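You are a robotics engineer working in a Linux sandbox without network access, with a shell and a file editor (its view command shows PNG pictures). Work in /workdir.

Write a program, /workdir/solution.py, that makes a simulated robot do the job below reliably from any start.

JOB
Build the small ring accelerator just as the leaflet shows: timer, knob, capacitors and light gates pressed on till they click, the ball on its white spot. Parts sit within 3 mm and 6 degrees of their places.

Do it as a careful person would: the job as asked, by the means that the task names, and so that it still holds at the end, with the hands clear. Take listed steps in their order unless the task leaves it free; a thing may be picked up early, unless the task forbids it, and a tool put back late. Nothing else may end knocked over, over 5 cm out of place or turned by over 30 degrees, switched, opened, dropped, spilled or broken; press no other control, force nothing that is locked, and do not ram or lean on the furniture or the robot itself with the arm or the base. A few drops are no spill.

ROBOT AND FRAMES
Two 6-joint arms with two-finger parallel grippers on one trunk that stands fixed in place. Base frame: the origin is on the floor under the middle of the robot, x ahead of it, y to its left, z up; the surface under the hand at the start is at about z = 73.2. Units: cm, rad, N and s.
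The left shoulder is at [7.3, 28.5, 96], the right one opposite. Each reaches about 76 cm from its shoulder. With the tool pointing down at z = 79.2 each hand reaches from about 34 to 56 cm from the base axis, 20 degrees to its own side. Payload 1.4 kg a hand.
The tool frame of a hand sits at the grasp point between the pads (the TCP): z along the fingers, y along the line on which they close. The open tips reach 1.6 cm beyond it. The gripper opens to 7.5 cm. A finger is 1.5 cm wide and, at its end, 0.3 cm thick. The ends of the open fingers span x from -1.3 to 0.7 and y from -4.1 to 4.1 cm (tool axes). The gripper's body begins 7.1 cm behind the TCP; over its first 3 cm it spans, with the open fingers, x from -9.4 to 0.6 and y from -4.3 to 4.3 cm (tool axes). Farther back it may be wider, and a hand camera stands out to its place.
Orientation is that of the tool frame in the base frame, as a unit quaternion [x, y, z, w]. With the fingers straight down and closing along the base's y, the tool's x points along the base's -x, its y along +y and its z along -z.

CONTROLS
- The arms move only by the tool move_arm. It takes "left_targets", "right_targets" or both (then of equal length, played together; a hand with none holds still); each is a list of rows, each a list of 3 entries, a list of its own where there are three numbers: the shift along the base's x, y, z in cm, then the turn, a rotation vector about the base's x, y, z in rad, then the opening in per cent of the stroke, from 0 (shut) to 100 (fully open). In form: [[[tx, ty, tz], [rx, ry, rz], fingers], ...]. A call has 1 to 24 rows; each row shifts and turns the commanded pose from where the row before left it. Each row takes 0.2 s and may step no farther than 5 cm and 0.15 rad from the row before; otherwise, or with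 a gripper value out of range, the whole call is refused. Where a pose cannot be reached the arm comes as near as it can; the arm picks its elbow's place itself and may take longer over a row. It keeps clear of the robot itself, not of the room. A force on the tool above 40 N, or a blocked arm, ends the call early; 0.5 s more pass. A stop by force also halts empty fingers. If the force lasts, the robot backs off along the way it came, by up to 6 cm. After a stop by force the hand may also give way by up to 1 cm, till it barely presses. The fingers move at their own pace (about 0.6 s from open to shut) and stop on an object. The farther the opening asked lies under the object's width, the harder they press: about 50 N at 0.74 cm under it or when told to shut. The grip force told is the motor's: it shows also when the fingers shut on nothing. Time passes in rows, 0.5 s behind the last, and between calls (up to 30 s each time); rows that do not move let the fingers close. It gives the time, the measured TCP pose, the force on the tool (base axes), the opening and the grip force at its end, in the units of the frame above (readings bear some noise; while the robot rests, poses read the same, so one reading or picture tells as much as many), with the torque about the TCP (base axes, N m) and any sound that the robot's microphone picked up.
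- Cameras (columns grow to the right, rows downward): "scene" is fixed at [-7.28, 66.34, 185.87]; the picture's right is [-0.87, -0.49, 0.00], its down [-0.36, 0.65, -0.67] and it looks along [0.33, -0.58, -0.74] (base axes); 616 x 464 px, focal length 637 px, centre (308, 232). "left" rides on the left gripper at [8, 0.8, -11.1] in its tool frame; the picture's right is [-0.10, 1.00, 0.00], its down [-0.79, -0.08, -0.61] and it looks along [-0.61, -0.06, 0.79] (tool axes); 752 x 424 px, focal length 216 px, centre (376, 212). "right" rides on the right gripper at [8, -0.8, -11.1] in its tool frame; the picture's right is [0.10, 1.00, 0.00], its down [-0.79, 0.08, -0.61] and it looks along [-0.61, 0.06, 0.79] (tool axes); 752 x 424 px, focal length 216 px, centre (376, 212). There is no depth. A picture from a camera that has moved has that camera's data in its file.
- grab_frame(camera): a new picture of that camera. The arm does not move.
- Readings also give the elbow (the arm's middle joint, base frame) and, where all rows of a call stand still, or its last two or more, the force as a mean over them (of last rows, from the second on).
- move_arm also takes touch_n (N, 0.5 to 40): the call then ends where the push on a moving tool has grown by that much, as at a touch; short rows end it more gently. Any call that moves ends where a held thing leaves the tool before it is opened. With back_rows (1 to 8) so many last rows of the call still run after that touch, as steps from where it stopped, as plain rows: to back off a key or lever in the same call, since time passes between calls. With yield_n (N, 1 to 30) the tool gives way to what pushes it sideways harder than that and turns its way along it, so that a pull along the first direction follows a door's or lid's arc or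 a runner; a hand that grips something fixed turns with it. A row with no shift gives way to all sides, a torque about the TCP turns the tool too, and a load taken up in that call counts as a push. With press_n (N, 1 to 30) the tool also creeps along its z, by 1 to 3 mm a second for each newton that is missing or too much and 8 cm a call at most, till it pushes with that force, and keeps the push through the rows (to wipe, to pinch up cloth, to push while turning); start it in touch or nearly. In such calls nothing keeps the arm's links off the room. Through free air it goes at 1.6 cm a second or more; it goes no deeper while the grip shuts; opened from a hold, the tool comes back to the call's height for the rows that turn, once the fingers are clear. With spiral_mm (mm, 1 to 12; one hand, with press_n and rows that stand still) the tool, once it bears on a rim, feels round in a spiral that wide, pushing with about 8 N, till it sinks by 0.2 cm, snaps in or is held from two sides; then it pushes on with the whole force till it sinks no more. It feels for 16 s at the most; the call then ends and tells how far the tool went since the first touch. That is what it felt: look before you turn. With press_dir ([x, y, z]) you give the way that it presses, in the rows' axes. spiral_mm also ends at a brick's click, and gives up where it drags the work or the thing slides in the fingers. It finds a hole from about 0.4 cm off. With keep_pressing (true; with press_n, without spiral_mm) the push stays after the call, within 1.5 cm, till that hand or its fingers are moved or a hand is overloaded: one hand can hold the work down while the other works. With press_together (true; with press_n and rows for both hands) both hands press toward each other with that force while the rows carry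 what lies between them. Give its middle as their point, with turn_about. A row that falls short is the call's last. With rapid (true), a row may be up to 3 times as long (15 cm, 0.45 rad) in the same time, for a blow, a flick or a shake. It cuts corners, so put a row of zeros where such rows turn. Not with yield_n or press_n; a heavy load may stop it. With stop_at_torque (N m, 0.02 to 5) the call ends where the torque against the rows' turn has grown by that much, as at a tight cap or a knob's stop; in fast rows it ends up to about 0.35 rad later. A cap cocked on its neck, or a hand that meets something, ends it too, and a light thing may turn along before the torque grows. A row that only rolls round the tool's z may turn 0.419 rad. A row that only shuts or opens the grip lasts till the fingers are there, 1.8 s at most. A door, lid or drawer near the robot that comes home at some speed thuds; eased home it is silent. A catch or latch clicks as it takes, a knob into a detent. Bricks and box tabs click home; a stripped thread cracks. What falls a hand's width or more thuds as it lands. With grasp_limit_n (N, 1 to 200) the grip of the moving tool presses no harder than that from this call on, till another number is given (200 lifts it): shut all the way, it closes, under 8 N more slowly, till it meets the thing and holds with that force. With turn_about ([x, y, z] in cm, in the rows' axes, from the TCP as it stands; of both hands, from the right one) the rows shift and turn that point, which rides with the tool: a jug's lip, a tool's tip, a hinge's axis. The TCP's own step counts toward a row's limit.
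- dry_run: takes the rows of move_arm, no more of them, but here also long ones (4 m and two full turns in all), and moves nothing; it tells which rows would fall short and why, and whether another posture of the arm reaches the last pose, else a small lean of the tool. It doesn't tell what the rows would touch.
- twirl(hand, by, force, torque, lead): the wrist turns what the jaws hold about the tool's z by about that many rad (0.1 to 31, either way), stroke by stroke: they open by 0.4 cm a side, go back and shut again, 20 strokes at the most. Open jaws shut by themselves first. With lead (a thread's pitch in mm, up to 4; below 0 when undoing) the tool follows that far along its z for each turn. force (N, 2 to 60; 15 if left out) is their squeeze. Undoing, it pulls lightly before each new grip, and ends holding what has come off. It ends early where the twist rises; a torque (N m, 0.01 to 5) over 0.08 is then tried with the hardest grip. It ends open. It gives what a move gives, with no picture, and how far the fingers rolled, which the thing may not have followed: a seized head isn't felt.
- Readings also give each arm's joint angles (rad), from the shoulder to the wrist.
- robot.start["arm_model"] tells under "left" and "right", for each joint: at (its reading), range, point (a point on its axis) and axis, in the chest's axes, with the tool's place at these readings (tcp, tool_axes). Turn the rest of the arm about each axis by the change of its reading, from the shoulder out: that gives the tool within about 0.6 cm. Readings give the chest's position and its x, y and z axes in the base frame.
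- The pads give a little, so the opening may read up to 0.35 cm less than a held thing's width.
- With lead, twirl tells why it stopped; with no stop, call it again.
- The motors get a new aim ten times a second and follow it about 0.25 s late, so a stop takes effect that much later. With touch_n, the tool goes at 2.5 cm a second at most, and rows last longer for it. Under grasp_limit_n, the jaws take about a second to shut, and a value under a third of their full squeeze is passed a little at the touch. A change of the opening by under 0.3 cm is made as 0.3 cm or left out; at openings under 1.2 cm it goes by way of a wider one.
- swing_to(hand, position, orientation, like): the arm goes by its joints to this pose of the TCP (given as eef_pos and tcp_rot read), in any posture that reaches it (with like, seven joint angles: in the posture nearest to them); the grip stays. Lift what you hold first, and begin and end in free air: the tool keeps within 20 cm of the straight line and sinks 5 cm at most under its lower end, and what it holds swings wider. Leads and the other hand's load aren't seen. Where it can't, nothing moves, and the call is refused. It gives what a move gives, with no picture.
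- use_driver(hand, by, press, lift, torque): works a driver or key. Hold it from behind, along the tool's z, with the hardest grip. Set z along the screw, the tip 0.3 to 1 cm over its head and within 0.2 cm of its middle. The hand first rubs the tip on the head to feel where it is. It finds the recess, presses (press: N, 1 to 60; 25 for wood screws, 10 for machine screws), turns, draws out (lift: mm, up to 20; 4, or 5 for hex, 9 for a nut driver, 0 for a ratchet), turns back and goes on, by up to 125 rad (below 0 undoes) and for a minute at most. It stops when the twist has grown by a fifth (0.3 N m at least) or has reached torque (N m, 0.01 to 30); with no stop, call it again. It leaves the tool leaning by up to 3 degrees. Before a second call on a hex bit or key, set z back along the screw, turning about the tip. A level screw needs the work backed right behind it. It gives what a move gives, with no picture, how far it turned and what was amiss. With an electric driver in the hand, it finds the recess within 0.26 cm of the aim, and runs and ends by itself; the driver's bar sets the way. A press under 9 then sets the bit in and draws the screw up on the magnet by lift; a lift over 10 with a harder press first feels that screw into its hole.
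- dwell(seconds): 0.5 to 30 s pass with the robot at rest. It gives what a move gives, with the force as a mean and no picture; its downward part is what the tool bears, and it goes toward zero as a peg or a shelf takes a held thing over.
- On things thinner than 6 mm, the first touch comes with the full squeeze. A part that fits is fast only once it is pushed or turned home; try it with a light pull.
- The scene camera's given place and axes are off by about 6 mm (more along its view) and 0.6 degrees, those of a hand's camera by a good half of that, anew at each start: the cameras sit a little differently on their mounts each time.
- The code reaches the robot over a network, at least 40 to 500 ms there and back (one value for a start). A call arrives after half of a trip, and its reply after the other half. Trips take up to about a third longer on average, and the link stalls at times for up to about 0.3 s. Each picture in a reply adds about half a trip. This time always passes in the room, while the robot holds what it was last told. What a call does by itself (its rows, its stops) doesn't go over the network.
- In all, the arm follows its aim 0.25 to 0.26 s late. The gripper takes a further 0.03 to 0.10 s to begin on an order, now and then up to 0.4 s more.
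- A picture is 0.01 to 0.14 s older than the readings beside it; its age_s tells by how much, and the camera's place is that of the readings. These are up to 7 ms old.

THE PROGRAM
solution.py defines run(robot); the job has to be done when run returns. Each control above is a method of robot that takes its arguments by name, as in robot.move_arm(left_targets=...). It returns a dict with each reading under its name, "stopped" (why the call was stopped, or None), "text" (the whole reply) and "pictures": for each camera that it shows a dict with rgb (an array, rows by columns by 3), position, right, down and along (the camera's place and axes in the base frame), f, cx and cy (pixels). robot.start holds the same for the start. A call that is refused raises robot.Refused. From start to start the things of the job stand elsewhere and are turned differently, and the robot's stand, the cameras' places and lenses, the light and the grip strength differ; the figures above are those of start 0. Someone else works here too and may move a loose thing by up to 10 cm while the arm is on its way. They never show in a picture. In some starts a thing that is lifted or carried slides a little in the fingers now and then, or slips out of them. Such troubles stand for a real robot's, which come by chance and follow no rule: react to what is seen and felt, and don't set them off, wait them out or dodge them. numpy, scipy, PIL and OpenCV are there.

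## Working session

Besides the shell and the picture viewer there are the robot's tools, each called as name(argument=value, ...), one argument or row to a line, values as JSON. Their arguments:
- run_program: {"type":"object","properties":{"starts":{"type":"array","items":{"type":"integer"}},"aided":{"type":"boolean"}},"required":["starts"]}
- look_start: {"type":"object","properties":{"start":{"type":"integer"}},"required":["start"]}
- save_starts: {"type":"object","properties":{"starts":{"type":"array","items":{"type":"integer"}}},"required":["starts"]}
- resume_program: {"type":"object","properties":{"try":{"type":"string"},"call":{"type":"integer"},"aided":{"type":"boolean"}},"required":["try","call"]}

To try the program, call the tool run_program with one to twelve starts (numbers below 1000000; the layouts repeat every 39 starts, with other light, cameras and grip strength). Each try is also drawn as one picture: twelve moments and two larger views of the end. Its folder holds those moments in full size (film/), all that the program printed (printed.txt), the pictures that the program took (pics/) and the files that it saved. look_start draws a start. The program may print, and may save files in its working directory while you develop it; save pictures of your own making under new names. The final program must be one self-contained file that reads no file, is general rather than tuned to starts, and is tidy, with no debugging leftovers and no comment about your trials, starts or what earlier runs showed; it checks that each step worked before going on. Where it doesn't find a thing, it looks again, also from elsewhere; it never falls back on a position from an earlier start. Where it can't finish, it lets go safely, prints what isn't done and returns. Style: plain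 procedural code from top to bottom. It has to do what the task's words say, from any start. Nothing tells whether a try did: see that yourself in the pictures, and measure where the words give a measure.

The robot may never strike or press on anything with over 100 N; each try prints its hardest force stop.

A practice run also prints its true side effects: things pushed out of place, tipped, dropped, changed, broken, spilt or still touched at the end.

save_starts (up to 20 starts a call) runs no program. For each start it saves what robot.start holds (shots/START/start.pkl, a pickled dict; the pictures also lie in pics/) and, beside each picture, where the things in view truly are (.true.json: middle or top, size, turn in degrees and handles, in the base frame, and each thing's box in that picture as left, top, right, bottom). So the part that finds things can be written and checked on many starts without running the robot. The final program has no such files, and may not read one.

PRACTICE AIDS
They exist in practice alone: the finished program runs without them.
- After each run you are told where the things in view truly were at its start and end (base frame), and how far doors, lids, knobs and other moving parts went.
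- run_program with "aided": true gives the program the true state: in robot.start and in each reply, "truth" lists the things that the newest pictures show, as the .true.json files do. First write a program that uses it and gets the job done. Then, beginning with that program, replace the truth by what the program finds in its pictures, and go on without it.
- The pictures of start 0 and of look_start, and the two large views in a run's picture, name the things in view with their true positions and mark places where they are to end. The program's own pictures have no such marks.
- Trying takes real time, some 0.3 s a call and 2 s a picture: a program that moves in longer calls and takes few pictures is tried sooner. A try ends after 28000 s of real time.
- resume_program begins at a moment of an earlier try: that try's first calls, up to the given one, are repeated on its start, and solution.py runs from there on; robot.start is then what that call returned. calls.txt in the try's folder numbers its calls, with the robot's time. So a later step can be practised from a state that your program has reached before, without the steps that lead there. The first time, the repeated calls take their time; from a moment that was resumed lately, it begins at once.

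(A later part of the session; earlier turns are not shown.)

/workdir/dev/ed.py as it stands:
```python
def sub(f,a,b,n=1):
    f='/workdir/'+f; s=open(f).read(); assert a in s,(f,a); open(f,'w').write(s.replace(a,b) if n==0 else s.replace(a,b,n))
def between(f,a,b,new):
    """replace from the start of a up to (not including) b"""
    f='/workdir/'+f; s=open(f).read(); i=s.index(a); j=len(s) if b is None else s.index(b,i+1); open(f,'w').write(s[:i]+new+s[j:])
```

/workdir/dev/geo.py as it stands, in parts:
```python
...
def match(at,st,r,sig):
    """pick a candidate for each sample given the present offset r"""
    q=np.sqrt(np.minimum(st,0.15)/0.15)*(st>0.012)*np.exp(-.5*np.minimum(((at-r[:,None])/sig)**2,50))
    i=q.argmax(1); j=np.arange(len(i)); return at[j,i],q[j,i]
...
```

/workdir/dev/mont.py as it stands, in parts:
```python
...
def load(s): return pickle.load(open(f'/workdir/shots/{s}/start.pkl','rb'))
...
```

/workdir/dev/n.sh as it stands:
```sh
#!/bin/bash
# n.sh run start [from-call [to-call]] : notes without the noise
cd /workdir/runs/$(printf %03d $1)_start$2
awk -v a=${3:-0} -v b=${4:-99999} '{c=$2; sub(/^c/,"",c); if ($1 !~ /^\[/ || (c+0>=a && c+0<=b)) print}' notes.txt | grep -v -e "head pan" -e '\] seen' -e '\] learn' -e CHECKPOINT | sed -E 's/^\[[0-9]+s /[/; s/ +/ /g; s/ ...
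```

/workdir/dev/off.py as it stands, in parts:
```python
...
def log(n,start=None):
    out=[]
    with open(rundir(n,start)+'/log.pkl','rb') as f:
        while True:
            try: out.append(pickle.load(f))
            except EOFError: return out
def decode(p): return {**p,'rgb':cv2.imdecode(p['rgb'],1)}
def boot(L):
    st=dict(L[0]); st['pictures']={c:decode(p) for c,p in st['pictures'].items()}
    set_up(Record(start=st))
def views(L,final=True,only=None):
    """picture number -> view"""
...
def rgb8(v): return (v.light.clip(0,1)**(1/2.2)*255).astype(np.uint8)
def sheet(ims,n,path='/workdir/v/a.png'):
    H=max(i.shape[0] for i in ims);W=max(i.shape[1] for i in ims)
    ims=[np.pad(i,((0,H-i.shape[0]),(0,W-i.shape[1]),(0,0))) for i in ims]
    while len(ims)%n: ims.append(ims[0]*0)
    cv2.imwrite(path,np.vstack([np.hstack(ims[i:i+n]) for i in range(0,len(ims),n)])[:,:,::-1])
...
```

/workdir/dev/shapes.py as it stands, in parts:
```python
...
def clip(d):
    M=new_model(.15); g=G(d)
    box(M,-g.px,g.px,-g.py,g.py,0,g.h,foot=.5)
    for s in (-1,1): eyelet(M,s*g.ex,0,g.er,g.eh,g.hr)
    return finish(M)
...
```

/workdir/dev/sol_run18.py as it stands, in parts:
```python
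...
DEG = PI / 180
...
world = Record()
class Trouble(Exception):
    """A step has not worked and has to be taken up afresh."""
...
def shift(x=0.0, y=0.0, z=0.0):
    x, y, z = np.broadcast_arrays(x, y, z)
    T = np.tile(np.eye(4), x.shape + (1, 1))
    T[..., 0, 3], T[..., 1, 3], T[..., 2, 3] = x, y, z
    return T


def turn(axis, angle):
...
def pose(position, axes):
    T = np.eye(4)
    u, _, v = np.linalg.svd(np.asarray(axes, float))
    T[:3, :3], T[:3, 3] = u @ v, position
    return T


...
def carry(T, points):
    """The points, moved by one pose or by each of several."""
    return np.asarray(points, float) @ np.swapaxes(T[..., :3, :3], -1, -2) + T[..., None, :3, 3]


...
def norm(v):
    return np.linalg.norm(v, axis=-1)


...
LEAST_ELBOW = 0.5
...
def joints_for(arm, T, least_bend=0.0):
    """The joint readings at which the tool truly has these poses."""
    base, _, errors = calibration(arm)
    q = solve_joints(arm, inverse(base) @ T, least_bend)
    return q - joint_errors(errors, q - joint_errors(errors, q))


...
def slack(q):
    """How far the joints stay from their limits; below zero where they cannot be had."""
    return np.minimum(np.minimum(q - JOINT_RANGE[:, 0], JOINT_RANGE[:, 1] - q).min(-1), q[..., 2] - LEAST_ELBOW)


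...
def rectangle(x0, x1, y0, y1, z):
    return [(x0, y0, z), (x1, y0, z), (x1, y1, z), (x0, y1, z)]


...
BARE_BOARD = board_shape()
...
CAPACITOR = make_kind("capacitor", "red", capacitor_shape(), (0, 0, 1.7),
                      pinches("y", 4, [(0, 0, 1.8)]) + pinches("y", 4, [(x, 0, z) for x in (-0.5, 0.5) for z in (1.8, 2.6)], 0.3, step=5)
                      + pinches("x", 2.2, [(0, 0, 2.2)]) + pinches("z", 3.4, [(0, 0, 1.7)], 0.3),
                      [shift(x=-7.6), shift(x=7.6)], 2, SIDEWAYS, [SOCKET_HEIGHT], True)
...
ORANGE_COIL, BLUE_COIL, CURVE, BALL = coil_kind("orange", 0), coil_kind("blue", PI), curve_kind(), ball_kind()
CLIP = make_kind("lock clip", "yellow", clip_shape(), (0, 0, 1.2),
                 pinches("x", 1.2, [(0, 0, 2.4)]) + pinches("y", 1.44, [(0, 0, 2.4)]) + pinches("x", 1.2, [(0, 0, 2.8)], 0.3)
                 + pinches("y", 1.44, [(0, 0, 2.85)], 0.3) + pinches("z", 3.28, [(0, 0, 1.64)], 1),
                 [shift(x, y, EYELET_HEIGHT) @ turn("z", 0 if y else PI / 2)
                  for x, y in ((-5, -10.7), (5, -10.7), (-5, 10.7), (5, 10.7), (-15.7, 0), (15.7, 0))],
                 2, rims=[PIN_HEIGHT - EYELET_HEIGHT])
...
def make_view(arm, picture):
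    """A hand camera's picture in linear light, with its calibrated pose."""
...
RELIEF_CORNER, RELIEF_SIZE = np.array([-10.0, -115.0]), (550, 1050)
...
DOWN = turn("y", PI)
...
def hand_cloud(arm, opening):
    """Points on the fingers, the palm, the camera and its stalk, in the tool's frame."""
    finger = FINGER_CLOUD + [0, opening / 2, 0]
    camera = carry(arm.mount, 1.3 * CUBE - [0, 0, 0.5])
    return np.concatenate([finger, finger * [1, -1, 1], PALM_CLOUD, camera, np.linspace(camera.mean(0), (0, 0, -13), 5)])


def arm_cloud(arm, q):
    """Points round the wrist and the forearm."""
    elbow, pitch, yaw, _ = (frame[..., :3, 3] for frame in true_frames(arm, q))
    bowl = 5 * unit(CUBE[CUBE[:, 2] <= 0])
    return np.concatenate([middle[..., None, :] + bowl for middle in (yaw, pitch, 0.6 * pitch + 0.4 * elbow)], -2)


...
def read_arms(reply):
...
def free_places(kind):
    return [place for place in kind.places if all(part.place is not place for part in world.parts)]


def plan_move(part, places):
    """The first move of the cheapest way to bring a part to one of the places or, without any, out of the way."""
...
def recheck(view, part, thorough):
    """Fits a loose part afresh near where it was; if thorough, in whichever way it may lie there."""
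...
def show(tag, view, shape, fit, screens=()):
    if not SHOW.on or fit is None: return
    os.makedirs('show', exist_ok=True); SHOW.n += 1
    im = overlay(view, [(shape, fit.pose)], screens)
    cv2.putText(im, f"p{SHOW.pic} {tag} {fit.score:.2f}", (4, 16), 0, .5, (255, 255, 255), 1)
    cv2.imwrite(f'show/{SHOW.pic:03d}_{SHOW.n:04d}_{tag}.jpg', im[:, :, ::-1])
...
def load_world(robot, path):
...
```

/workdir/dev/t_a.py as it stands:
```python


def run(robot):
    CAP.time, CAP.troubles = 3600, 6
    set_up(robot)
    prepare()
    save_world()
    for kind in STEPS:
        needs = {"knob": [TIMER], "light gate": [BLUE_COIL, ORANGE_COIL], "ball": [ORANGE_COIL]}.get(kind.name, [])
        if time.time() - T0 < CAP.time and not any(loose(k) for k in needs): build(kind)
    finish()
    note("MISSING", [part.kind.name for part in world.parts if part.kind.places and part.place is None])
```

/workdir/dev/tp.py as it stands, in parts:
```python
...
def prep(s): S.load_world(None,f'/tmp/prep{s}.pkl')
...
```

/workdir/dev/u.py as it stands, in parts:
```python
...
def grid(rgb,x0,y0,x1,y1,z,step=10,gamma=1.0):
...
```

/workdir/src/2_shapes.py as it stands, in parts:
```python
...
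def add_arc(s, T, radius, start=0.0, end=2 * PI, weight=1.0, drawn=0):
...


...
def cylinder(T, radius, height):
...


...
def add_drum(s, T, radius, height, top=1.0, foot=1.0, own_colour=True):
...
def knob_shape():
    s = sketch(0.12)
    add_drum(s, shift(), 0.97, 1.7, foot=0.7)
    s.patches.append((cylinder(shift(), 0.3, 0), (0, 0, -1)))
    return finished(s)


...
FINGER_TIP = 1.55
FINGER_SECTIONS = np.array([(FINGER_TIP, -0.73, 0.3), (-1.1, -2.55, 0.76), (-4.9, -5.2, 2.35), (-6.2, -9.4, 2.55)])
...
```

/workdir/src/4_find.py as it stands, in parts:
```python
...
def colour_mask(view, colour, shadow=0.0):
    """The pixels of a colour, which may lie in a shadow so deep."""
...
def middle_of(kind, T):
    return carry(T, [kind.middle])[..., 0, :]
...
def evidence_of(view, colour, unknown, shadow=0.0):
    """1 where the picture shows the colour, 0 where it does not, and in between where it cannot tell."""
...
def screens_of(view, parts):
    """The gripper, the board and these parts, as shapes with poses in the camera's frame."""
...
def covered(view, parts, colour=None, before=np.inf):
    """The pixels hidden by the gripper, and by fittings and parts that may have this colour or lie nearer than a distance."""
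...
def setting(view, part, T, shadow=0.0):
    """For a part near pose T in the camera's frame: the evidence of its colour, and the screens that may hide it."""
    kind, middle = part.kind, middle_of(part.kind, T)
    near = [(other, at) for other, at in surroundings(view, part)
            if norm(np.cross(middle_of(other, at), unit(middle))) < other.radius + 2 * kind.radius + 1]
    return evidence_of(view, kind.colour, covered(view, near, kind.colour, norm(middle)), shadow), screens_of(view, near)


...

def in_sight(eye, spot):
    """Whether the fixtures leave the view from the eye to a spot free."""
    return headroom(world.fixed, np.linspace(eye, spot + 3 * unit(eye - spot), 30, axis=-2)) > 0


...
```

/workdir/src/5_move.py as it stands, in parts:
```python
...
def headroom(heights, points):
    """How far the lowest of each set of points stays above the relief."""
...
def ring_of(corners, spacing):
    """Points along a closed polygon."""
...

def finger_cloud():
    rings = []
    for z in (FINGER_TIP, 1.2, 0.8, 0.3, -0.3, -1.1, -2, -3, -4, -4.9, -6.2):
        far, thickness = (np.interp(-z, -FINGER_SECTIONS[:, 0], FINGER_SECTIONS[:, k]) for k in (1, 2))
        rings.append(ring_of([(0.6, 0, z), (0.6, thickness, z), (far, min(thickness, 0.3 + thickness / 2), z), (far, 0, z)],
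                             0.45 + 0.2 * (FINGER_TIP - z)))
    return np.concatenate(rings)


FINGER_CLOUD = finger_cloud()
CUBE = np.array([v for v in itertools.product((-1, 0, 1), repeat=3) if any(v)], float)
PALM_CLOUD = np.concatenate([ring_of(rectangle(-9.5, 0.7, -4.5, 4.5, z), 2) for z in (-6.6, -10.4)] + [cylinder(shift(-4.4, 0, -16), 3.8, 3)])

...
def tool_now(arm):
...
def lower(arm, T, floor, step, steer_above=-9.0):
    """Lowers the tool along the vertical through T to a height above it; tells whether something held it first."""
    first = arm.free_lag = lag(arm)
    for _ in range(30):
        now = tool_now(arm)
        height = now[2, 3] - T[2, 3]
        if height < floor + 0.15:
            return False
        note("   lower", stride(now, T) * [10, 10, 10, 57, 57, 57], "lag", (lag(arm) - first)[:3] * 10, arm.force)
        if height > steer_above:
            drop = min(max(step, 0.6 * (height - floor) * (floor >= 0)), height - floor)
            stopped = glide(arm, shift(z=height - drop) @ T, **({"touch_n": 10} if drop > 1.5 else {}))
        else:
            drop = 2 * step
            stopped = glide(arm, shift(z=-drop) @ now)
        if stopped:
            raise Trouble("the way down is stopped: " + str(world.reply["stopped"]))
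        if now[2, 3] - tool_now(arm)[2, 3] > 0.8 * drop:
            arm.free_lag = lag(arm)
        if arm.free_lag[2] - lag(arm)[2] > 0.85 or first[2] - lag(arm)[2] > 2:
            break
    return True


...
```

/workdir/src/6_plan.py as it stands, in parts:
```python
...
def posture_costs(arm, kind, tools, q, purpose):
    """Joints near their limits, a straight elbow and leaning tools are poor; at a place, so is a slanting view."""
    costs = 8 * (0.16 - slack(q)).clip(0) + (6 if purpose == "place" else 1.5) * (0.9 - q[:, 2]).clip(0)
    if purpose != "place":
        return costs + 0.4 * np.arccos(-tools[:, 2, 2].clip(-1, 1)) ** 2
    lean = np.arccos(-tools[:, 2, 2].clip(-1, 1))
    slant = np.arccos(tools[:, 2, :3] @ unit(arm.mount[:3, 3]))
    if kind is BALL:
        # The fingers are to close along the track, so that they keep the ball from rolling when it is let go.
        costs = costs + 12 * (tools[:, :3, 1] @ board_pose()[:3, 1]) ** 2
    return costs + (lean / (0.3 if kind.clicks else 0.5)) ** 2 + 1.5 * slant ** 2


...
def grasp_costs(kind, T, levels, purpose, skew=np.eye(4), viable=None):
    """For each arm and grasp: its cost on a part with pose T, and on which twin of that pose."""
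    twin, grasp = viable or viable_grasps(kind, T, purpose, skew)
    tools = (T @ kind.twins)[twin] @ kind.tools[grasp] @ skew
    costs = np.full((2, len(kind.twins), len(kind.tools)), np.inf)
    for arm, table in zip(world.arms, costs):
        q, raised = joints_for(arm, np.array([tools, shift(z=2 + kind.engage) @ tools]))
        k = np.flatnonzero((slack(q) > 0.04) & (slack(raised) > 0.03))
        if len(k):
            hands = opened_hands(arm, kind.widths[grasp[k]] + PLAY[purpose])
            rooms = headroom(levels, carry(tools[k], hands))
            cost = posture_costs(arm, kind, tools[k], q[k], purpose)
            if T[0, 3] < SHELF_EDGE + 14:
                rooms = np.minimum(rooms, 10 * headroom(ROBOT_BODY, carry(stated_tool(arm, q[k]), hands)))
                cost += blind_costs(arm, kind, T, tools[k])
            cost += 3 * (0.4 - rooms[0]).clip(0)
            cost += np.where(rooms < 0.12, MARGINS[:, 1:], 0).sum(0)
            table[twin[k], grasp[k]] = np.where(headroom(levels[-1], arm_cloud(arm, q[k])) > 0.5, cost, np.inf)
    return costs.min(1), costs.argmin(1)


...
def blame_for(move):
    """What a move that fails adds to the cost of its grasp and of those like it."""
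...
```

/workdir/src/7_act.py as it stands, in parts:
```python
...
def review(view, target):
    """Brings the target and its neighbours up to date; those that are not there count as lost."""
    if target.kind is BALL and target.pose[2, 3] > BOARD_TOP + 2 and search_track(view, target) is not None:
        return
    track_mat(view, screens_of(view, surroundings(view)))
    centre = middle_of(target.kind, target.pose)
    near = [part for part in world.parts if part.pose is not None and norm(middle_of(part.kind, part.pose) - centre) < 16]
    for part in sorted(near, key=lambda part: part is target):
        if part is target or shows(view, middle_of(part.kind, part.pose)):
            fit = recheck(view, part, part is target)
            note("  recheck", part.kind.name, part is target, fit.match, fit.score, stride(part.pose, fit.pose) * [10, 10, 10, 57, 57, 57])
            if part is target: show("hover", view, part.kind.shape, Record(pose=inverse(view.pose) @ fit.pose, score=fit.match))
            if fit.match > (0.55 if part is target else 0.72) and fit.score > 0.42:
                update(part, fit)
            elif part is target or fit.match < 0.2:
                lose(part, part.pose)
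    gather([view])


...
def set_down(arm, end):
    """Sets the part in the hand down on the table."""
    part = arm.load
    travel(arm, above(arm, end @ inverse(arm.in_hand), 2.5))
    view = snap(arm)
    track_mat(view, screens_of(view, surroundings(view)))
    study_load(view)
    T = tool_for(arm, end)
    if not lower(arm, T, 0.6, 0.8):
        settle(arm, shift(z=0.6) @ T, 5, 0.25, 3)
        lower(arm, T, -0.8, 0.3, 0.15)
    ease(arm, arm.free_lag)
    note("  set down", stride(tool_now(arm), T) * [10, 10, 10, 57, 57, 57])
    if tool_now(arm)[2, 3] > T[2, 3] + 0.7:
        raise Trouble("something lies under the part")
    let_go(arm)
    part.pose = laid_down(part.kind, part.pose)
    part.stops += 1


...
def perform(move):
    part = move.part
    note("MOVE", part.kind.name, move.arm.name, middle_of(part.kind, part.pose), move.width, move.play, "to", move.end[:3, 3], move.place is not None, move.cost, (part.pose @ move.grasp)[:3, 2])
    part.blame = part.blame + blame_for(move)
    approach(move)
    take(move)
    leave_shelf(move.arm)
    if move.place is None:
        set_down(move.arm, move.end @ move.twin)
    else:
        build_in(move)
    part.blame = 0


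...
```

```bash
cd /workdir/dev; cat feas.py; cat tp.py | head -40; ls ../shots | tr '\n' ' '
```

```text
# feasibility of single parts near and far
from tp import *
prep(1); world.parts=[]; world.built=BARE_BOARD; world.board_known=False
rng=np.random.default_rng(0)
def best(kind,T):
    p=Record(kind=kind,pose=T,place=None); levels=relief_levels(p)
    c=(grasp_costs(kind,T,levels,'take')[0]+kind.costs).min()
    if c<np.inf: return 't'
    for skew,cost in sorted(SKEWS,key=lambda s:s[1]):
        if np.isfinite(grasp_costs(kind,T,levels,'fetch',skew)[0]).any(): return 'f' if cost<3.3 else 'F'
    return '-'
if sys.argv[1]=='near':
  for kind,ys in ((CURVE,(0,12,25)),(CLIP,(0,12,21,30,36)),(BLUE_COIL,(-37,-45)),(GATE,(-30,-37,-45)),(BALL,(-30,-37,-45))):
    for y in ys:
        print(kind.name[-5:],y,*[f"x{x}:"+''.join(best(kind,shift(x,y,MAT_TOP)@turn('z',a*DEG)@kind.rests[0]) for a in (range(0,360,45) if kind is CURVE else range(0,180,30) if kind is not BALL else [0])) for x in (16,18,20,23)],flush=True)
else:
  world.spools=[]; world.leaflet=shift(200); world.fixed=fixed_relief()
  for kind in (CURVE,CLIP,BLUE_COIL,GATE,CAPACITOR,TIMER,KNOB,BALL):
    print(kind.name[-5:],*[f"d{d}:"+''.join(best(kind,shift(6+d*.9,-30-d*.436,73)@turn('z',a*DEG)@kind.rests[0]) for a in (range(0,180,30) if kind is not BALL else [0])) for d in (66,68,70,71,72,73)],flush=True)
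# offline: plan all moves on survey data
from off import *
import time
S.note=lambda *a:None
def prep(s): S.load_world(None,f'/tmp/prep{s}.pkl')
def pitch(T): return round(np.degrees(np.arctan2(-T[2,0],-T[2,2])))
if __name__=='__main__':
  for s in map(int,sys.argv[1:]):
    prep(s); t=time.time(); print('==',s)
    for kind in STEPS:
        out=[]
        for p in sorted([p for p in world.parts if p.kind is kind and p.pose is not None],key=lambda p:norm(p.pose[:2,3]-[25,-30])):
            o=f'({p.pose[0,3]:.0f},{p.pose[1,3]:.0f})'
            for n in range(4):
                m=plan_move(p,free_places(kind))
                if m is None: o+=' FAIL'; break
                o+=f' {m.arm.name[0]}{m.width:.1f}{"*" if m.play>2 else ""}[{pitch(p.pose@m.grasp)}>{pitch(m.end@m.twin@m.grasp)}]{m.cost:.1f}'
                if m.place is not None:
                    p.place=m.place;p.pose=None; world.built=joined([(world.built,shift()),(kind.shape,m.place)]); break
                p.pose=m.end; p.stops+=1
            out.append(o)
        print('  ',kind.name[-5:],' | '.join(out))
    print('   t',round(time.time()-t))
0 1 10 11 12 13 14 15 16 17 18 19 2 3 4 5 6 7 8 9 # NOTES (dev)
```

```bash
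cd /workdir/dev; ls /tmp/prep*.pkl | wc -l; (timeout 500 python feas.py near > /tmp/near0.txt &) ; timeout 500 python tp.py 0 5 6 7 8 15 16 19 > /tmp/plan0.txt; cat /tmp/near0.txt; grep -c FAIL /tmp/plan0.txt; grep ' t ' /tmp/plan0.txt | tr '\n' ' '
```

```text
9
curve 0 x16:--tt-tt- x18:-ftt-ttf x20:fttttttt x23:tttttttt
curve 12 x16:--tt-tt- x18:-ftt-ttf x20:fttttttt x23:tttttttt
curve 25 x16:--tf-tt- x18:-ftt-ttf x20:fttttttt x23:tttttttt
 clip 0 x16:------ x18:tttttt x20:tttttt x23:tttttt
 clip 12 x16:------ x18:tttttt x20:tttttt x23:tttttt
 clip 21 x16:------ x18:tttttt x20:tttttt x23:tttttt
 clip 30 x16:------ x18:tttttt x20:tttttt x23:tttttt
 clip 36 x16:------ x18:tttttt x20:tttttt x23:tttttt
 coil -37 x16:tt---t x18:ttt-tt x20:ttt-tt x23:tttttt
 coil -45 x16:tttttt x18:tttttt x20:tttttt x23:tttttt
 gate -30 x16:t----- x18:ttftft x20:tttttt x23:tttttt
 gate -37 x16:t----- x18:tttttt x20:tttttt x23:tttttt
 gate -45 x16:tttttt x18:tttttt x20:tttttt x23:tttttt
ball -30 x16:- x18:t x20:t x23:t
ball -37 x16:- x18:t x20:t x23:t
ball -45 x16:t x18:t x20:t x23:t
1
   t 26    t 13    t 20    t 25    t 23    t 15    t 21    t 27 
```

```bash
cd /workdir/dev; cat > e1.py <<'E'
from ed import *
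between('src/5_move.py','def finger_cloud():','FINGER_CLOUD =','''def finger_cloud():
    """Points round a finger, closest along its sloping far edge, which comes lowest when the hand leans."""
    def section(z):
        far = np.interp(-z, (-FINGER_TIP, 1.1, 3.9, 5.2), (-0.73, -2.6, -6.2, -9.6))
        thickness = np.interp(-z, -FINGER_SECTIONS[:, 0], FINGER_SECTIONS[:, 2])
        return [(0.6, 0, z), (0.6, thickness, z), (far, min(thickness, 0.3 + thickness / 2), z), (far, 0, z)]

    rings = [ring_of(section(z), 0.45 + 0.2 * (FINGER_TIP - z)) for z in (FINGER_TIP, 1.2, 0.8, 0.3, -0.3, -1.1, -2, -3, -3.9, -5.2, -6.2)]
    return np.concatenate(rings + [np.linspace(*section(z)[2:], 3) for z in (-0.7, -1.55, -2.5, -3.45, -4.2, -4.5, -4.85)])


''')
sub('src/5_move.py','''            drop = min(max(step, 0.6 * (height - floor) * (floor >= 0)), height - floor)
''','''            drop = min(max(step, 0.6 * (height - floor) * (floor >= 0 and arm.q[2] > LEAST_ELBOW + 0.25)), height - floor)
''')
sub('src/5_move.py','tool_now(arm)[2, 3] > 0.8 * drop:','tool_now(arm)[2, 3] > min(0.8 * drop, 1.5):')
sub('src/2_shapes.py','''    add_drum(s, shift(), 0.97, 1.7, foot=0.7)
''','''    add_drum(s, shift(), 0.97, 1.46, top=0.5, foot=0.7)
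    add_arc(s, shift(z=1.7), 0.81)
    s.solids.append(cylinder(shift(), 0.81, 1.7))
''')
sub('src/4_find.py','''def in_sight(eye, spot):
    """Whether the fixtures leave the view from the eye to a spot free."""
    return headroom(world.fixed, np.linspace(''','''def in_sight(eye, spot, heights=None):
    """Whether the fixtures, or all things in a relief, leave the view from the eye to a spot free."""
    return headroom(world.fixed if heights is None else heights, np.linspace(''')
sub('src/4_find.py','''    return evidence_of(view, kind.colour, covered(view, near, kind.colour, norm(middle)), shadow), screens_of(view, near)
''','''    # Areas of its colour that are much larger than the part are a background, against which it does not show.
    size = int(2.6 * kind.radius * view.focal / max(middle[2], 5)) | 1
    background = cv2.morphologyEx(colour_mask(view, kind.colour).astype(np.uint8), cv2.MORPH_OPEN, np.ones((size, size))) > 0
    return evidence_of(view, kind.colour, covered(view, near, kind.colour, norm(middle)) | background, shadow), screens_of(view, near)
''')
sub('src/6_plan.py','''            cost += 3 * (0.4''','''            if purpose != "place":
                cost += sum(2.0 * ~in_sight((tools[k] @ arm.mount)[:, :3, 3] + [0, 0, up], middle_of(kind, T), levels[0]) for up in (0, 5))
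            cost += 3 * (0.4''')
sub('src/6_plan.py','''* (0.9 - q[:, 2]).clip(0)
''','''* (0.9 - q[:, 2]).clip(0) + 12 * (0.68 - q[:, 2]).clip(0)
''')
sub('src/7_act.py','part.blame = part.blame + blame_for(move)','part.blame = part.blame + part.failures * blame_for(move)')
sub('src/7_act.py','if fit.match > (0.55 if part is target else 0.72)','if fit.match > (max(0.58 - 0.03 * part.failures, 0.43) if part is target else 0.72)')
sub('src/7_act.py','> T[2, 3] + 0.7:\n        raise Trouble("something','> T[2, 3] + 0.95:\n        raise Trouble("something')
E
python e1.py; cd ..; ./mk.sh dev/t_a.py; cd dev; (timeout 500 python feas.py near > /tmp/near1.txt &) ; timeout 500 python tp.py 0 5 6 7 8 15 16 19 > /tmp/plan1.txt; diff /tmp/near0.txt /tmp/near1.txt;  grep FAIL /tmp/plan[01].txt; grep ' t ' /tmp/plan1.txt | tr '\n' ' '; for i in 0 1; do grep -o '\]' /tmp/plan$i.txt | wc -l; done
```

```text
2599 solution.py
/tmp/plan0.txt:    gate (51,-52) r3.4[44>-45]5.5 r3.4[0>0]1.0 | (69,-65) FAIL
/tmp/plan1.txt:    gate (51,-52) r3.4[49>-40]5.5 r3.4[0>0]1.0 | (69,-65) FAIL
   t 32    t 18    t 23    t 29    t 28    t 18    t 27    t 31 225
228
```

```bash
cd /workdir/dev; cat > x1.py <<'E'
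from off import *
def at(run,s,pic):
    L=log(run,s); n=0
    for i,e in enumerate(L):
        if e['call']=='grab_frame':
            n+=1
            if n==pic:
                S.load_world(None,e['world']); read_arms([x for x in L[:i] if x['call']!='grab_frame'][-1]); arm=world.arms[e['args']['camera']=='right']
                return make_view(arm,decode(e['pictures'][arm.name]))
if __name__=='__main__':
  for pic in (159,162,165,168):
    v=at(18,92,pic); p=[p for p in world.parts if p.kind is BALL][0]
    f=recheck(v,p,True); print(pic,f.match,f.score,f.pose[:3,3],p.pose[:3,3])
  for run,s,pic,kind,xy in ((18,91,24,CAPACITOR,(18,-32)),(18,94,37,CAPACITOR,(46,-28)),(18,94,140,CLIP,(66,55)),(18,86,54,BLUE_COIL,(18,-37)),(18,97,111,CLIP,(19,14)),(18,92,159,BALL,(47,-80))):
    at(run,s,pic); p=min([p for p in world.parts if p.kind is kind and p.pose is not None],key=lambda p:norm(p.pose[:2,3]-xy)); p.blame=0
    m=plan_move(p,free_places(kind))
    print(s,kind.name,m and (m.arm.name,m.width,m.play,round(m.cost,1),(p.pose@m.grasp)[:3,2],(p.pose@m.grasp)[:3,0],joints_for(m.arm,p.pose@m.grasp)[2].round(2),m.place is not None))
E
python x1.py
```

```text
159 0.6589788794517517 0.5906735743615109 [ 47.45 -80.98  73.65] [ 47.6  -80.76  73.7 ]
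162 0.6446366906166077 0.518039247496959 [ 47.68 -80.86  73.7 ] [ 47.62 -80.51  73.67]
165 0.6226277351379395 0.5495656057949481 [ 47.7  -80.91  73.68] [ 47.37 -80.34  73.67]
168 0.6396363377571106 0.5889795922977422 [ 47.75 -80.9   73.66] [ 47.89 -80.67  73.68]
91 capacitor ('right', np.float64(4.0), 1.0, np.float64(8.9), array([-0.37, -0.19, -0.91]), array([-0.82, -0.39,  0.41]), np.float64(2.38), False)
94 capacitor ('right', np.float64(4.0), 1.0, np.float64(8.0), array([ 0.  ,  0.02, -1.  ]), array([0.04, 1.  , 0.02]), np.float64(1.71), False)
94 lock clip ('left', np.float64(1.44), 1.0, np.float64(8.0), array([ 0.56,  0.53, -0.63]), array([-0.43, -0.46, -0.78]), np.float64(1.01), False)
86 blue coil ('right', np.float64(3.2), 1.0, np.float64(6.5), array([-0.18, -0.47, -0.87]), array([-0.33, -0.8 ,  0.5 ]), np.float64(2.56), False)
97 lock clip ('left', np.float64(1.2), 1.0, np.float64(5.9), array([-0.28,  0.58, -0.76]), array([-0.33,  0.69,  0.65]), np.float64(1.75), False)
92 ball ('right', np.float64(1.4), 1.0, np.float64(5.5), array([ 0.  , -0.77, -0.64]), array([-0.  ,  0.64, -0.77]), np.float64(0.68), True)
```

```bash
cd /workdir; dev/n.sh 18 97 800 990 | grep -E 'MOVE|dragged|TROUBLE' | cut -c1-150
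```

```text
[c807 p138] dragged [-10.6 59.8 26.3 0.3 0.0 0.5] [2.5 -3.5 -1.4]
[c815 p140] MOVE drag light gate right [58.5 -78.2 73.6] [-1.0 5.9 0. ] [0.7 -0.4 -0.5] [-0.5 -0.8 0. ]
[c834 p141] dragged [-12.4 56.1 -13.6 -0.5 0.4 -0.0] [-1.1 -0.4 0. ]
[c842 p143] MOVE drag light gate right [57.9 -77.7 73.6] [1.0 5.9 0. ] [0.6 -0.3 -0.6] [-0.5 -0.8 0. ]
[c860 p144] dragged [8.3 55.7 -13.3 -0.3 0.3 -0.2] [1.6 -1.2 0.2]
[c868 p146] MOVE drag light gate right [58.2 -79.0 73.6] [-1.0 5.9 0. ] [0.7 -0.4 -0.5] [-0.5 -0.8 0. ]
[c887 p147] dragged [-11.4 56.3 -13.4 -0.5 -0.3 0.2] [0.3 -0.7 0.2]
[c895 p149] MOVE drag light gate right [57.9 -79.5 73.6] [1.0 5.9 0. ] [0.7 -0.4 -0.5] [-0.5 -0.8 0. ]
[c903 p150] dragged [7.4 59.3 20.2 0.1 0.7 -0.0] [-0.4 0.5 0.2]
[c909 p151] MOVE drag light gate right [57.7 -79.6 73.6] [1.0 5.9 0. ] [0.7 -0.4 -0.5] [-0.5 -0.8 0. ]
[c927 p152] dragged [9.7 57.4 -12.8 -0.5 0.1 -0.1] [3. -2.1 -1.6]
[c933 p153] MOVE drag light gate right [58.1 -79.1 73.6] [-1.0 5.9 0. ] [0.7 -0.4 -0.5] [-0.5 -0.8 0. ]
[c951 p154] dragged [-11.9 57.3 -13.2 -0.0 -0.2 0.3] [0.4 0.1 -0.9]
[c959 p156] MOVE drag light gate right [56.8 -78.1 73.6] [-3. 5.2 0. ] [0.6 -0.3 -0.6] [-0.5 -0.8 0. ]
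[c977 p157] dragged [-30.3 48.3 -11.8 -0.3 -0.1 -0.0] [2. -0.5 -0.7]
[c983 p158] MOVE light gate right [56.6 -77.8 73.6] 3.4 2.2 to [22.5 -60.3 73.8] False 14.4 [0.3 -0.7 -0.5]
```

```bash
cd /workdir; dev/n.sh 18 97 815 842 | grep -v -e rise -e 'False' | cut -c1-150; for r in "16 5" "16 54" "17 41"; do echo == $r; dev/n.sh $r | grep -E 'MOVE drag|dragged' | cut -c1-120; done; cd dev; cat > x2.py <<'E'
from off import *
L=log(18,97); boot(L)
V=views(L,False,{141,142,144,147,157,158})
sheet([rgb8(V[n])[::-1,::-1][120:380,200:550] for n in V],3)
for n,v in V.items(): print(n,[(t['centre'],t['yaw'],t['tilt']) for t in v.truth if 'gate' in t['name'] and t['centre'][1]<-70])
E
python x2.py
```

```text
[c815 p140] found light gate [58.5 -78.2 73.6] 0.7
[c815 p140] MOVE drag light gate right [58.5 -78.2 73.6] [-1.0 5.9 0. ] [0.7 -0.4 -0.5] [-0.5 -0.8 0. ]
[c818 p141] recheck light gate True 0.8 0.7 [-3.6 0.8 -0.6 0.1 -0.0 -0.2]
[c818 p141] settle [-3.0 -0.5 0. -0.3 -0.1 -0.4]
[c819 p141] lower [0.1 0.5 -28.9 -0.1 -0. 0.0] lag [0. 0. 0.] [2.1 -1.5 -0.6]
[c820 p141] lower [-0.5 0.2 -28.3 0.0 0.1 0.0] lag [-0.5 0.2 -2.4 ] [0.6 -0.7 0.2]
[c821 p141] lower [-0.4 0.8 -28.6 0.1 0.3 0.0] lag [-1.0 1.0 -5.7] [-2.5 2.1 0.1]
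[c822 p141] lower [-0.1 -0.2 -26.8 0.1 -0.1 -0.1] lag [-1.2 0.8 -6.9] [-1.6 2. -0.5]
[c823 p141] lower [0.4 0.1 -24.1 0.0 -0.0 0.1] lag [-0.7 0.9 -7.2] [-3.4 3.7 1.3]
[c824 p141] lower [0.1 -0.4 -21.0 -0.2 -0.1 0.0] lag [-0.6 0.5 -7.1] [-0.8 1.6 0.4]
[c825 p141] lower [-0.8 1.2 -20.3 0.3 0.2 -0.0] lag [-1.5 1.7 -9.5] [1.8 -1.3 -0.6]
[c826 p141] lower [-0.7 0.0 -17.7 0.2 0.3 -0.1 ] lag [-2.2 1.7 -9.9] [-1.1 0.7 0.6]
[c827 p141] lower [1.2 -0.0 -12.4 -0.0 -0.4 0.2] lag [-0.9 1.7 -7.5] [-4. 3.9 1.2]
[c828 p141] lower [-0.3 0.7 -11.1 -0.1 0.2 -0.2] lag [-1.2 2.4 -9.2] [0.8 -0.3 0.4]
[c829 p141] lower [0.0 0.1 -8.3 -0.2 0.2 0.1] lag [-1.2 2.6 -9.4] [-1. 1. 0.6]
[c830 p141] lower [0.4 -0.0 -5.9 -0.0 0.0 0.0] lag [-0.7 2.5 -10.0] [0.1 -0.2 0.1]
[c831 p141] lower [0.9 -0.6 0.7 -0.3 -0.2 0.0] lag [0.2 2. -6.3] [-0.7 1. 0.6]
[c832 p141] lower [-1.6 1.6 0.3 0.2 0.3 0.0] lag [-2.3 4.2 -12.8] [-2.4 1.5 1.4]
[c834 p141] dragged [-12.4 56.1 -13.6 -0.5 0.4 -0.0] [-1.1 -0.4 0. ]
[c840 p142] recheck light gate True 0.4 0.2 [17.0 -41.4 1.0 -0.5 0.3 16.0]
[c842 p143] found light gate [57.9 -77.7 73.6] 0.6
[c842 p143] MOVE drag light gate right [57.9 -77.7 73.6] [1.0 5.9 0. ] [0.6 -0.3 -0.6] [-0.5 -0.8 0. ]
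== 16 5
[c1038 p158] MOVE drag light gate right [67.6 -64.8 73.6] [1.0 5.9 0. ] [0.5 -0.5 -0.6] [0.7 0.7 -0. ]
[c1048 p159] dragged [8.2 55.9 25.3 -0.1 0.5 -0.2] [0.7 -0.4 0. ]
[c1054 p160] MOVE drag light gate right [67.9 -64.8 73.6] [1.0 5.9 0. ] [0.5 -0.5 -0.6] [0.7 0.7 -0. ]
[c1062 p161] dragged [9.7 57.8 35.0 0.0 0.4 0.0] [1.2 -0.5 -0.7]
[c1068 p162] MOVE drag light gate right [67.5 -64.6 73.6] [1.0 5.9 0. ] [0.5 -0.5 -0.6] [0.7 0.7 -0. ]
[c1086 p163] dragged [10.7 54.4 -13.9 -0.2 -0.5 -0.4] [3.2 -2. -1.2]
[c1092 p164] MOVE drag light gate right [68.0 -63.7 73.6] [-1.0 5.9 0. ] [0.5 -0.5 -0.6] [0.7 0.7 -0. ]
[c1110 p165] dragged [-13.8 53.4 -14.3 -0.1 0.1 -0.5] [-0.9 0.3 -0.2]
== 16 54
[c915 p150] MOVE drag light gate right [69.2 -66.1 73.6 ] [1.0 5.9 0. ] [0.7 -0.2 -0.5] [-0.2 -0.9 0. ]
[c932 p151] dragged [7.6 57.0 -15.0 -0.4 0.1 -0.2] [-1.1 0.2 0.6]
[c938 p152] MOVE drag light gate right [70.4 -63.0 73.6] [-1.0 5.9 0. ] [0.7 -0.2 -0.5] [-0.2 -0.9 0. ]
[c954 p153] dragged [-10.0 57.5 -13.8 -0.4 0.0 -0.2] [3.4 -1.7 -2.9]
[c960 p154] MOVE drag light gate right [70.8 -62.2 73.6] [-1.0 5.9 0. ] [0.7 -0.4 -0.5] [0.5 0.8 -0. ]
[c978 p155] dragged [-13.8 54.7 -15.0 -0.0 -0.2 -0.3] [-3. 1.2 1. ]
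[c984 p156] MOVE drag light gate right [70.8 -60.7 73.6] [-4.6 3.8 0. ] [0.7 -0.1 -0.6] [-0.2 -0.9 0. ]
[c1003 p157] dragged [-45.5 36.4 -13.4 -0.3 -0.1 0.0] [1.1 -0.4 -0.5]
[c1012 p159] MOVE drag light gate right [70.4 -60.7 73.6] [-4.6 3.8 0. ] [0.7 -0.1 -0.6] [-0.2 -0.9 0. ]
[c1036 p160] dragged [-43.6 34.6 -12.4 -0.5 -0.8 0.3] [0.7 -0.4 -0.5]
== 17 41
[c110 p34] MOVE drag ball left [39.7 -5.0 76.8 ] [1.0 -5.9 0. ] [0.0 -0.2 -0.9] [0.2 0.9 -0.2]
[c130 p35] dragged [4.3 -17.4 -5.9 8.4 2.1 2.4] [-3.6 6.3 9.7]
141 [([58.3, -78.3, 73.7], 135.0, 90)]
142 [([58.0, -77.7, 73.7], 123.0, 90)]
144 [([58.0, -77.7, 73.7], 123.0, 90)]
147 [([58.3, -79.3, 73.7], 160.0, 90)]
157 [([56.7, -78.2, 73.8], 35.0, 90)]
158 [([56.5, -77.8, 73.8], 31.0, 90)]
```

View /workdir/v/a.png

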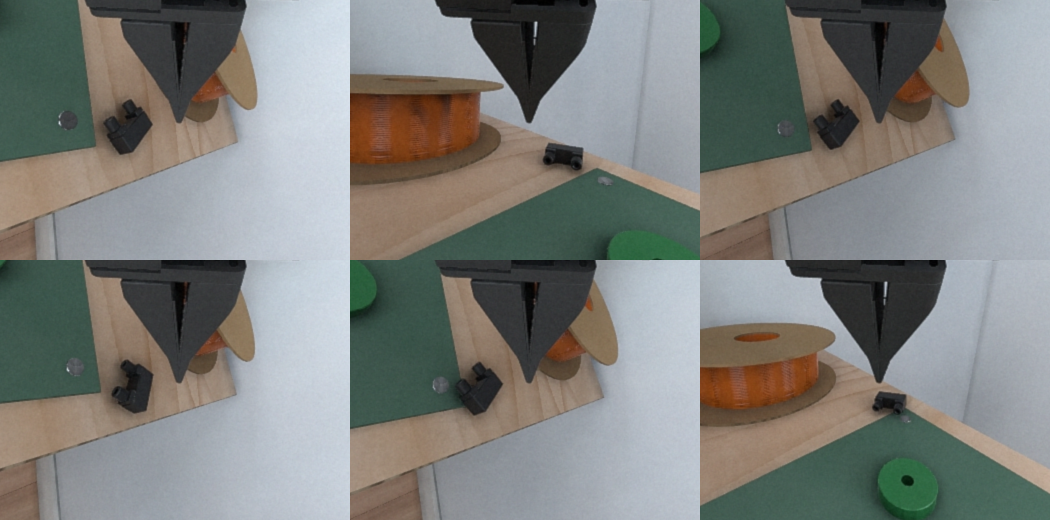

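```bash
cd /workdir/dev; (timeout 500 python feas.py far > /tmp/far1.txt &); cat > x3.py <<'E'
from tp import *
prep(1); world.parts=[]; world.built=BARE_BOARD; world.board_known=False
world.state[:42]=0
arm=world.arms[1]; H=np.full(RELIEF_SIZE,73.0,np.float32)
yaw, lean, roll = (grid.ravel() * DEG for grid in np.meshgrid(np.arange(0, 360, 10), (40, 48, 52,55,58,61,64,67), np.arange(0, 360, 15)))
turns = turn("z", yaw) @ turn("y", lean) @ DOWN @ turn("z", roll)
tips = carry(turns, rectangle(-0.73, 0.6, -0.3, 0.3, FINGER_TIP)); w=np.exp(-10*tips[...,2:]); low=(w*tips).sum(1)/w.sum(1)
for z in (73.4,73.9):
  for d in (72,73,74,74.5,75,75.5,76):
    tools=shift(*(np.array([6+d*.866,-30-d*.5,z])-low).T)@turns
    q=joints_for(arm,tools); k=np.flatnonzero(slack(q)>0.04)
    if not len(k): print(z,d,0); continue
    r=headroom(H,carry(tools[k],hand_cloud(arm,0)[np.abs(hand_cloud(arm,0)[:,2]-FINGER_TIP)>3])); ra=headroom(H,arm_cloud(arm,q[k]))
    g=k[(r>0.4)&(ra>0.4)]
    print(z,d,len(k),len(g),sorted(set((lean[g]/DEG).round())),sorted(set((q[g,5]/DEG/15).round()*15)),q[g,2].max(initial=0).round(2))
E
python x3.py; sleep 100; cat /tmp/far1.txt; python - <<'E'
import json,glob,numpy as np
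for s in range(20):
    out={}
    for f in glob.glob(f'/workdir/shots/{s}/**/*.true.json',recursive=True):
        d=json.load(open(f)); d=d if isinstance(d,list) else d.get('things',d)
        for t in d:
            c=t.get('centre') or t.get('middle')
            if c is None: continue
            r=min(np.hypot(c[0]-6,c[1]-y) for y in (30,-30))
            if r>67 and 'leaf' not in t['name'] and 'spool' not in t['name']: out[tuple(c)]=(t['name'],round(r,1))
    if out: print(s,list(out.values()))
E
```

```text
73.4 72 331 120 [np.float64(48.0), np.float64(52.0), np.float64(55.0), np.float64(58.0), np.float64(61.0), np.float64(64.0)] [np.float64(-105.0), np.float64(-90.0), np.float64(-75.0), np.float64(-60.0), np.float64(-45.0), np.float64(45.0), np.float64(60.0), np.float64(75.0), np.float64(90.0), np.float64(105.0)] 0.95
73.4 73 214 67 [np.float64(52.0), np.float64(55.0), np.float64(58.0), np.float64(61.0), np.float64(64.0)] [np.float64(-105.0), np.float64(-90.0), np.float64(-75.0), np.float64(-60.0), np.float64(-45.0), np.float64(60.0), np.float64(75.0), np.float64(90.0), np.float64(105.0)] 0.84
73.4 74 94 16 [np.float64(58.0), np.float64(61.0), np.float64(64.0)] [np.float64(-105.0), np.float64(-90.0), np.float64(-75.0), np.float64(-60.0), np.float64(75.0), np.float64(90.0), np.float64(105.0)] 0.69
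73.4 74.5 50 4 [np.float64(61.0)] [np.float64(-105.0), np.float64(-90.0), np.float64(90.0), np.float64(105.0)] 0.6
73.4 75 20 0 [] [] 0.0
73.4 75.5 0
73.4 76 0
73.9 72 339 161 [np.float64(48.0), np.float64(52.0), np.float64(55.0), np.float64(58.0), np.float64(61.0), np.float64(64.0), np.float64(67.0)] [np.float64(-105.0), np.float64(-90.0), np.float64(-75.0), np.float64(-60.0), np.float64(-45.0), np.float64(-30.0), np.float64(45.0), np.float64(60.0), np.float64(75.0), np.float64(90.0), np.float64(105.0)] 1.0
73.9 73 220 100 [np.float64(52.0), np.float64(55.0), np.float64(58.0), np.float64(61.0), np.float64(64.0), np.float64(67.0)] [np.float64(-105.0), np.float64(-90.0), np.float64(-75.0), np.float64(-60.0), np.float64(-45.0), np.float64(60.0), np.float64(75.0), np.float64(90.0), np.float64(105.0)] 0.9
73.9 74 103 42 [np.float64(58.0), np.float64(61.0), np.float64(64.0), np.float64(67.0)] [np.float64(-105.0), np.float64(-90.0), np.float64(-75.0), np.float64(-60.0), np.float64(60.0), np.float64(75.0), np.float64(90.0), np.float64(105.0)] 0.77
73.9 74.5 60 22 [np.float64(61.0), np.float64(64.0), np.float64(67.0)] [np.float64(-105.0), np.float64(-90.0), np.float64(-75.0), np.float64(-60.0), np.float64(60.0), np.float64(75.0), np.float64(90.0), np.float64(105.0)] 0.69
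73.9 75 30 8 [np.float64(64.0), np.float64(67.0)] [np.float64(-105.0), np.float64(-90.0), np.float64(-75.0), np.float64(-60.0), np.float64(90.0), np.float64(105.0)] 0.6
73.9 75.5 4 0 [] [] 0.0
73.9 76 0
curve d66:ttttfF d68:ttttfF d70:fttfF- d71:fttF-- d72:FtfF-- d73:FFfF--
 clip d66:tttttt d68:tttttt d70:fftfft d71:fftfft d72:fFtfFt d73:--f--f
 coil d66:tf-ftt d68:tf-Ftt d70:tF--ft d71:f---ft d72:f---ft d73:f---ft
 gate d66:tttttt d68:tftttt d70:fFff-t d71:-----t d72:------ d73:------
citor d66:tttttt d68:ttttft d70:-ftfF- d71:-FtF-- d72:------ d73:------
timer d66:tttttt d68:tftttt d70:fF-fft d71:fF--Ft d72:F---FF d73:-----F
knob d66:tttttt d68:tttttt d70:ffffff d71:------ d72:------ d73:------
ball d66:t d68:t d70:t d71:f d72:- d73:-
1 [('lock clip', np.float64(67.3))]
5 [('light gate', np.float64(71.4))]
15 [('light gate', np.float64(71.6))]
19 [('light gate', np.float64(71.1))]
```

```bash
cd /workdir/dev; cat > x2.py <<'E'
from off import *
import re
rows=[]
for run in (16,18):
  for d in sorted(glob.glob(f'/workdir/runs/{run:03d}_start*')):
    s=int(d.split('start')[-1]); lines=open(d+'/notes.txt').read().split('\n'); L=log(run,s); a='left'
    for i,l in enumerate(lines):
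        m=re.search(r'MOVE (.*?) (left|right)',l)
        if m: a=m.group(2); name=m.group(1)
        if '   lower ' in l:
            nxt=[x for x in lines[i+1:i+4] if 'TEXT' not in x][0]
            if '   lower ' in nxt and not 'lag [0. 0. 0.]' in nxt: continue
            c=int(re.match(r'\[\d+s c(\d+)',l).group(1))
            tag='held' if 'held at' in nxt else 'set' if 'set down' in nxt else 'met' if 'met some' in nxt else 'drag' if 'dragged' in nxt else None
            if not tag or 'True' in nxt: continue
            h=-float(re.findall(r'\[([-\d. e]+)\]',nxt if tag in('held','set') else l)[0].split()[2])
            rows.append((tag,L[c+1][a+'_ft_force'][2],h,run,s,c,name,L[c+1][a+'_joint angles'][3]))
for tag in ('held','set','met','drag'):
    f=np.array([r[1] for r in rows if r[0]==tag]); print(tag,len(f),np.percentile(f,[0,2,10,50,90,100]))
for r in sorted(rows):
    if r[1]<3.0 and r[2]>2.5: print(*r)
free=[]
for d in sorted(glob.glob('/workdir/runs/018_start*')):
    for l in open(d+'/notes.txt'):
        if '   lower ' in l:
            v=re.findall(r'\[([-\d. e]+)\]',l)
            if -float(v[0].split()[2])>28: free.append(float(v[-1].split()[2]))
print('free',np.percentile(free,[0,2,10,50,90,98,100]))
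E
python x2.py
```

```text
held 357 [ 0.4   2.06  3.56  6.2  11.4  20.9 ]
set 187 [ 1.4   1.97  3.5   5.9   9.64 31.6 ]
met 17 [-0.3  -0.14  0.26  6.6  11.58 14.2 ]
drag 19 [-1.4  -1.11 -0.52  0.9   2.58  9.6 ]
drag -0.6 39.31 16 5 1060 drag light gate 0.857
drag -0.2 31.52 18 97 901 drag light gate 0.867
drag 0.6 31.61 16 5 1046 drag light gate 0.871
drag 0.7 35.16 18 97 805 drag light gate 0.934
held 0.4 11.26 18 92 655 lock clip 0.934
held 1.8 5.15 18 87 931 ball 1.035
held 1.8 6.94 18 87 159 capacitor 1.04
held 1.8 11.4 18 95 473 lock clip 1.121
held 1.8 24.92 18 94 727 track curve 1.084
held 2.0 2.85 18 87 191 capacitor 1.19
held 2.5 3.78 16 5 114 capacitor 1.251
held 2.5 5.47 18 94 126 capacitor 1.593
held 2.5 17.5 16 5 459 track curve 0.895
held 2.7 4.29 16 54 126 capacitor 1.101
held 2.7 11.0 18 81 493 lock clip 0.721
held 2.8 20.81 16 5 407 track curve 0.789
held 2.9 5.01 16 5 192 capacitor 1.497
held 2.9 19.36 16 40 447 track curve 0.75
met -0.3 56.27 16 12 128 capacitor 1.026
met 0.2 56.01 18 86 634 lock clip 1.529
met 0.3 48.21 18 90 227 knob 0.728
met 0.4 61.67 18 94 982 lock clip 1.117
met 2.1 43.55 18 86 867 light gate 1.412
met 2.7 5.44 16 40 272 orange coil 0.726
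set 2.0 2.91 16 5 724 lock clip 1.262
set 2.9 5.43 18 95 127 capacitor 1.124
free [-2.9 -1.8 -1.1 -0.1  0.8  1.3  2. ]
```

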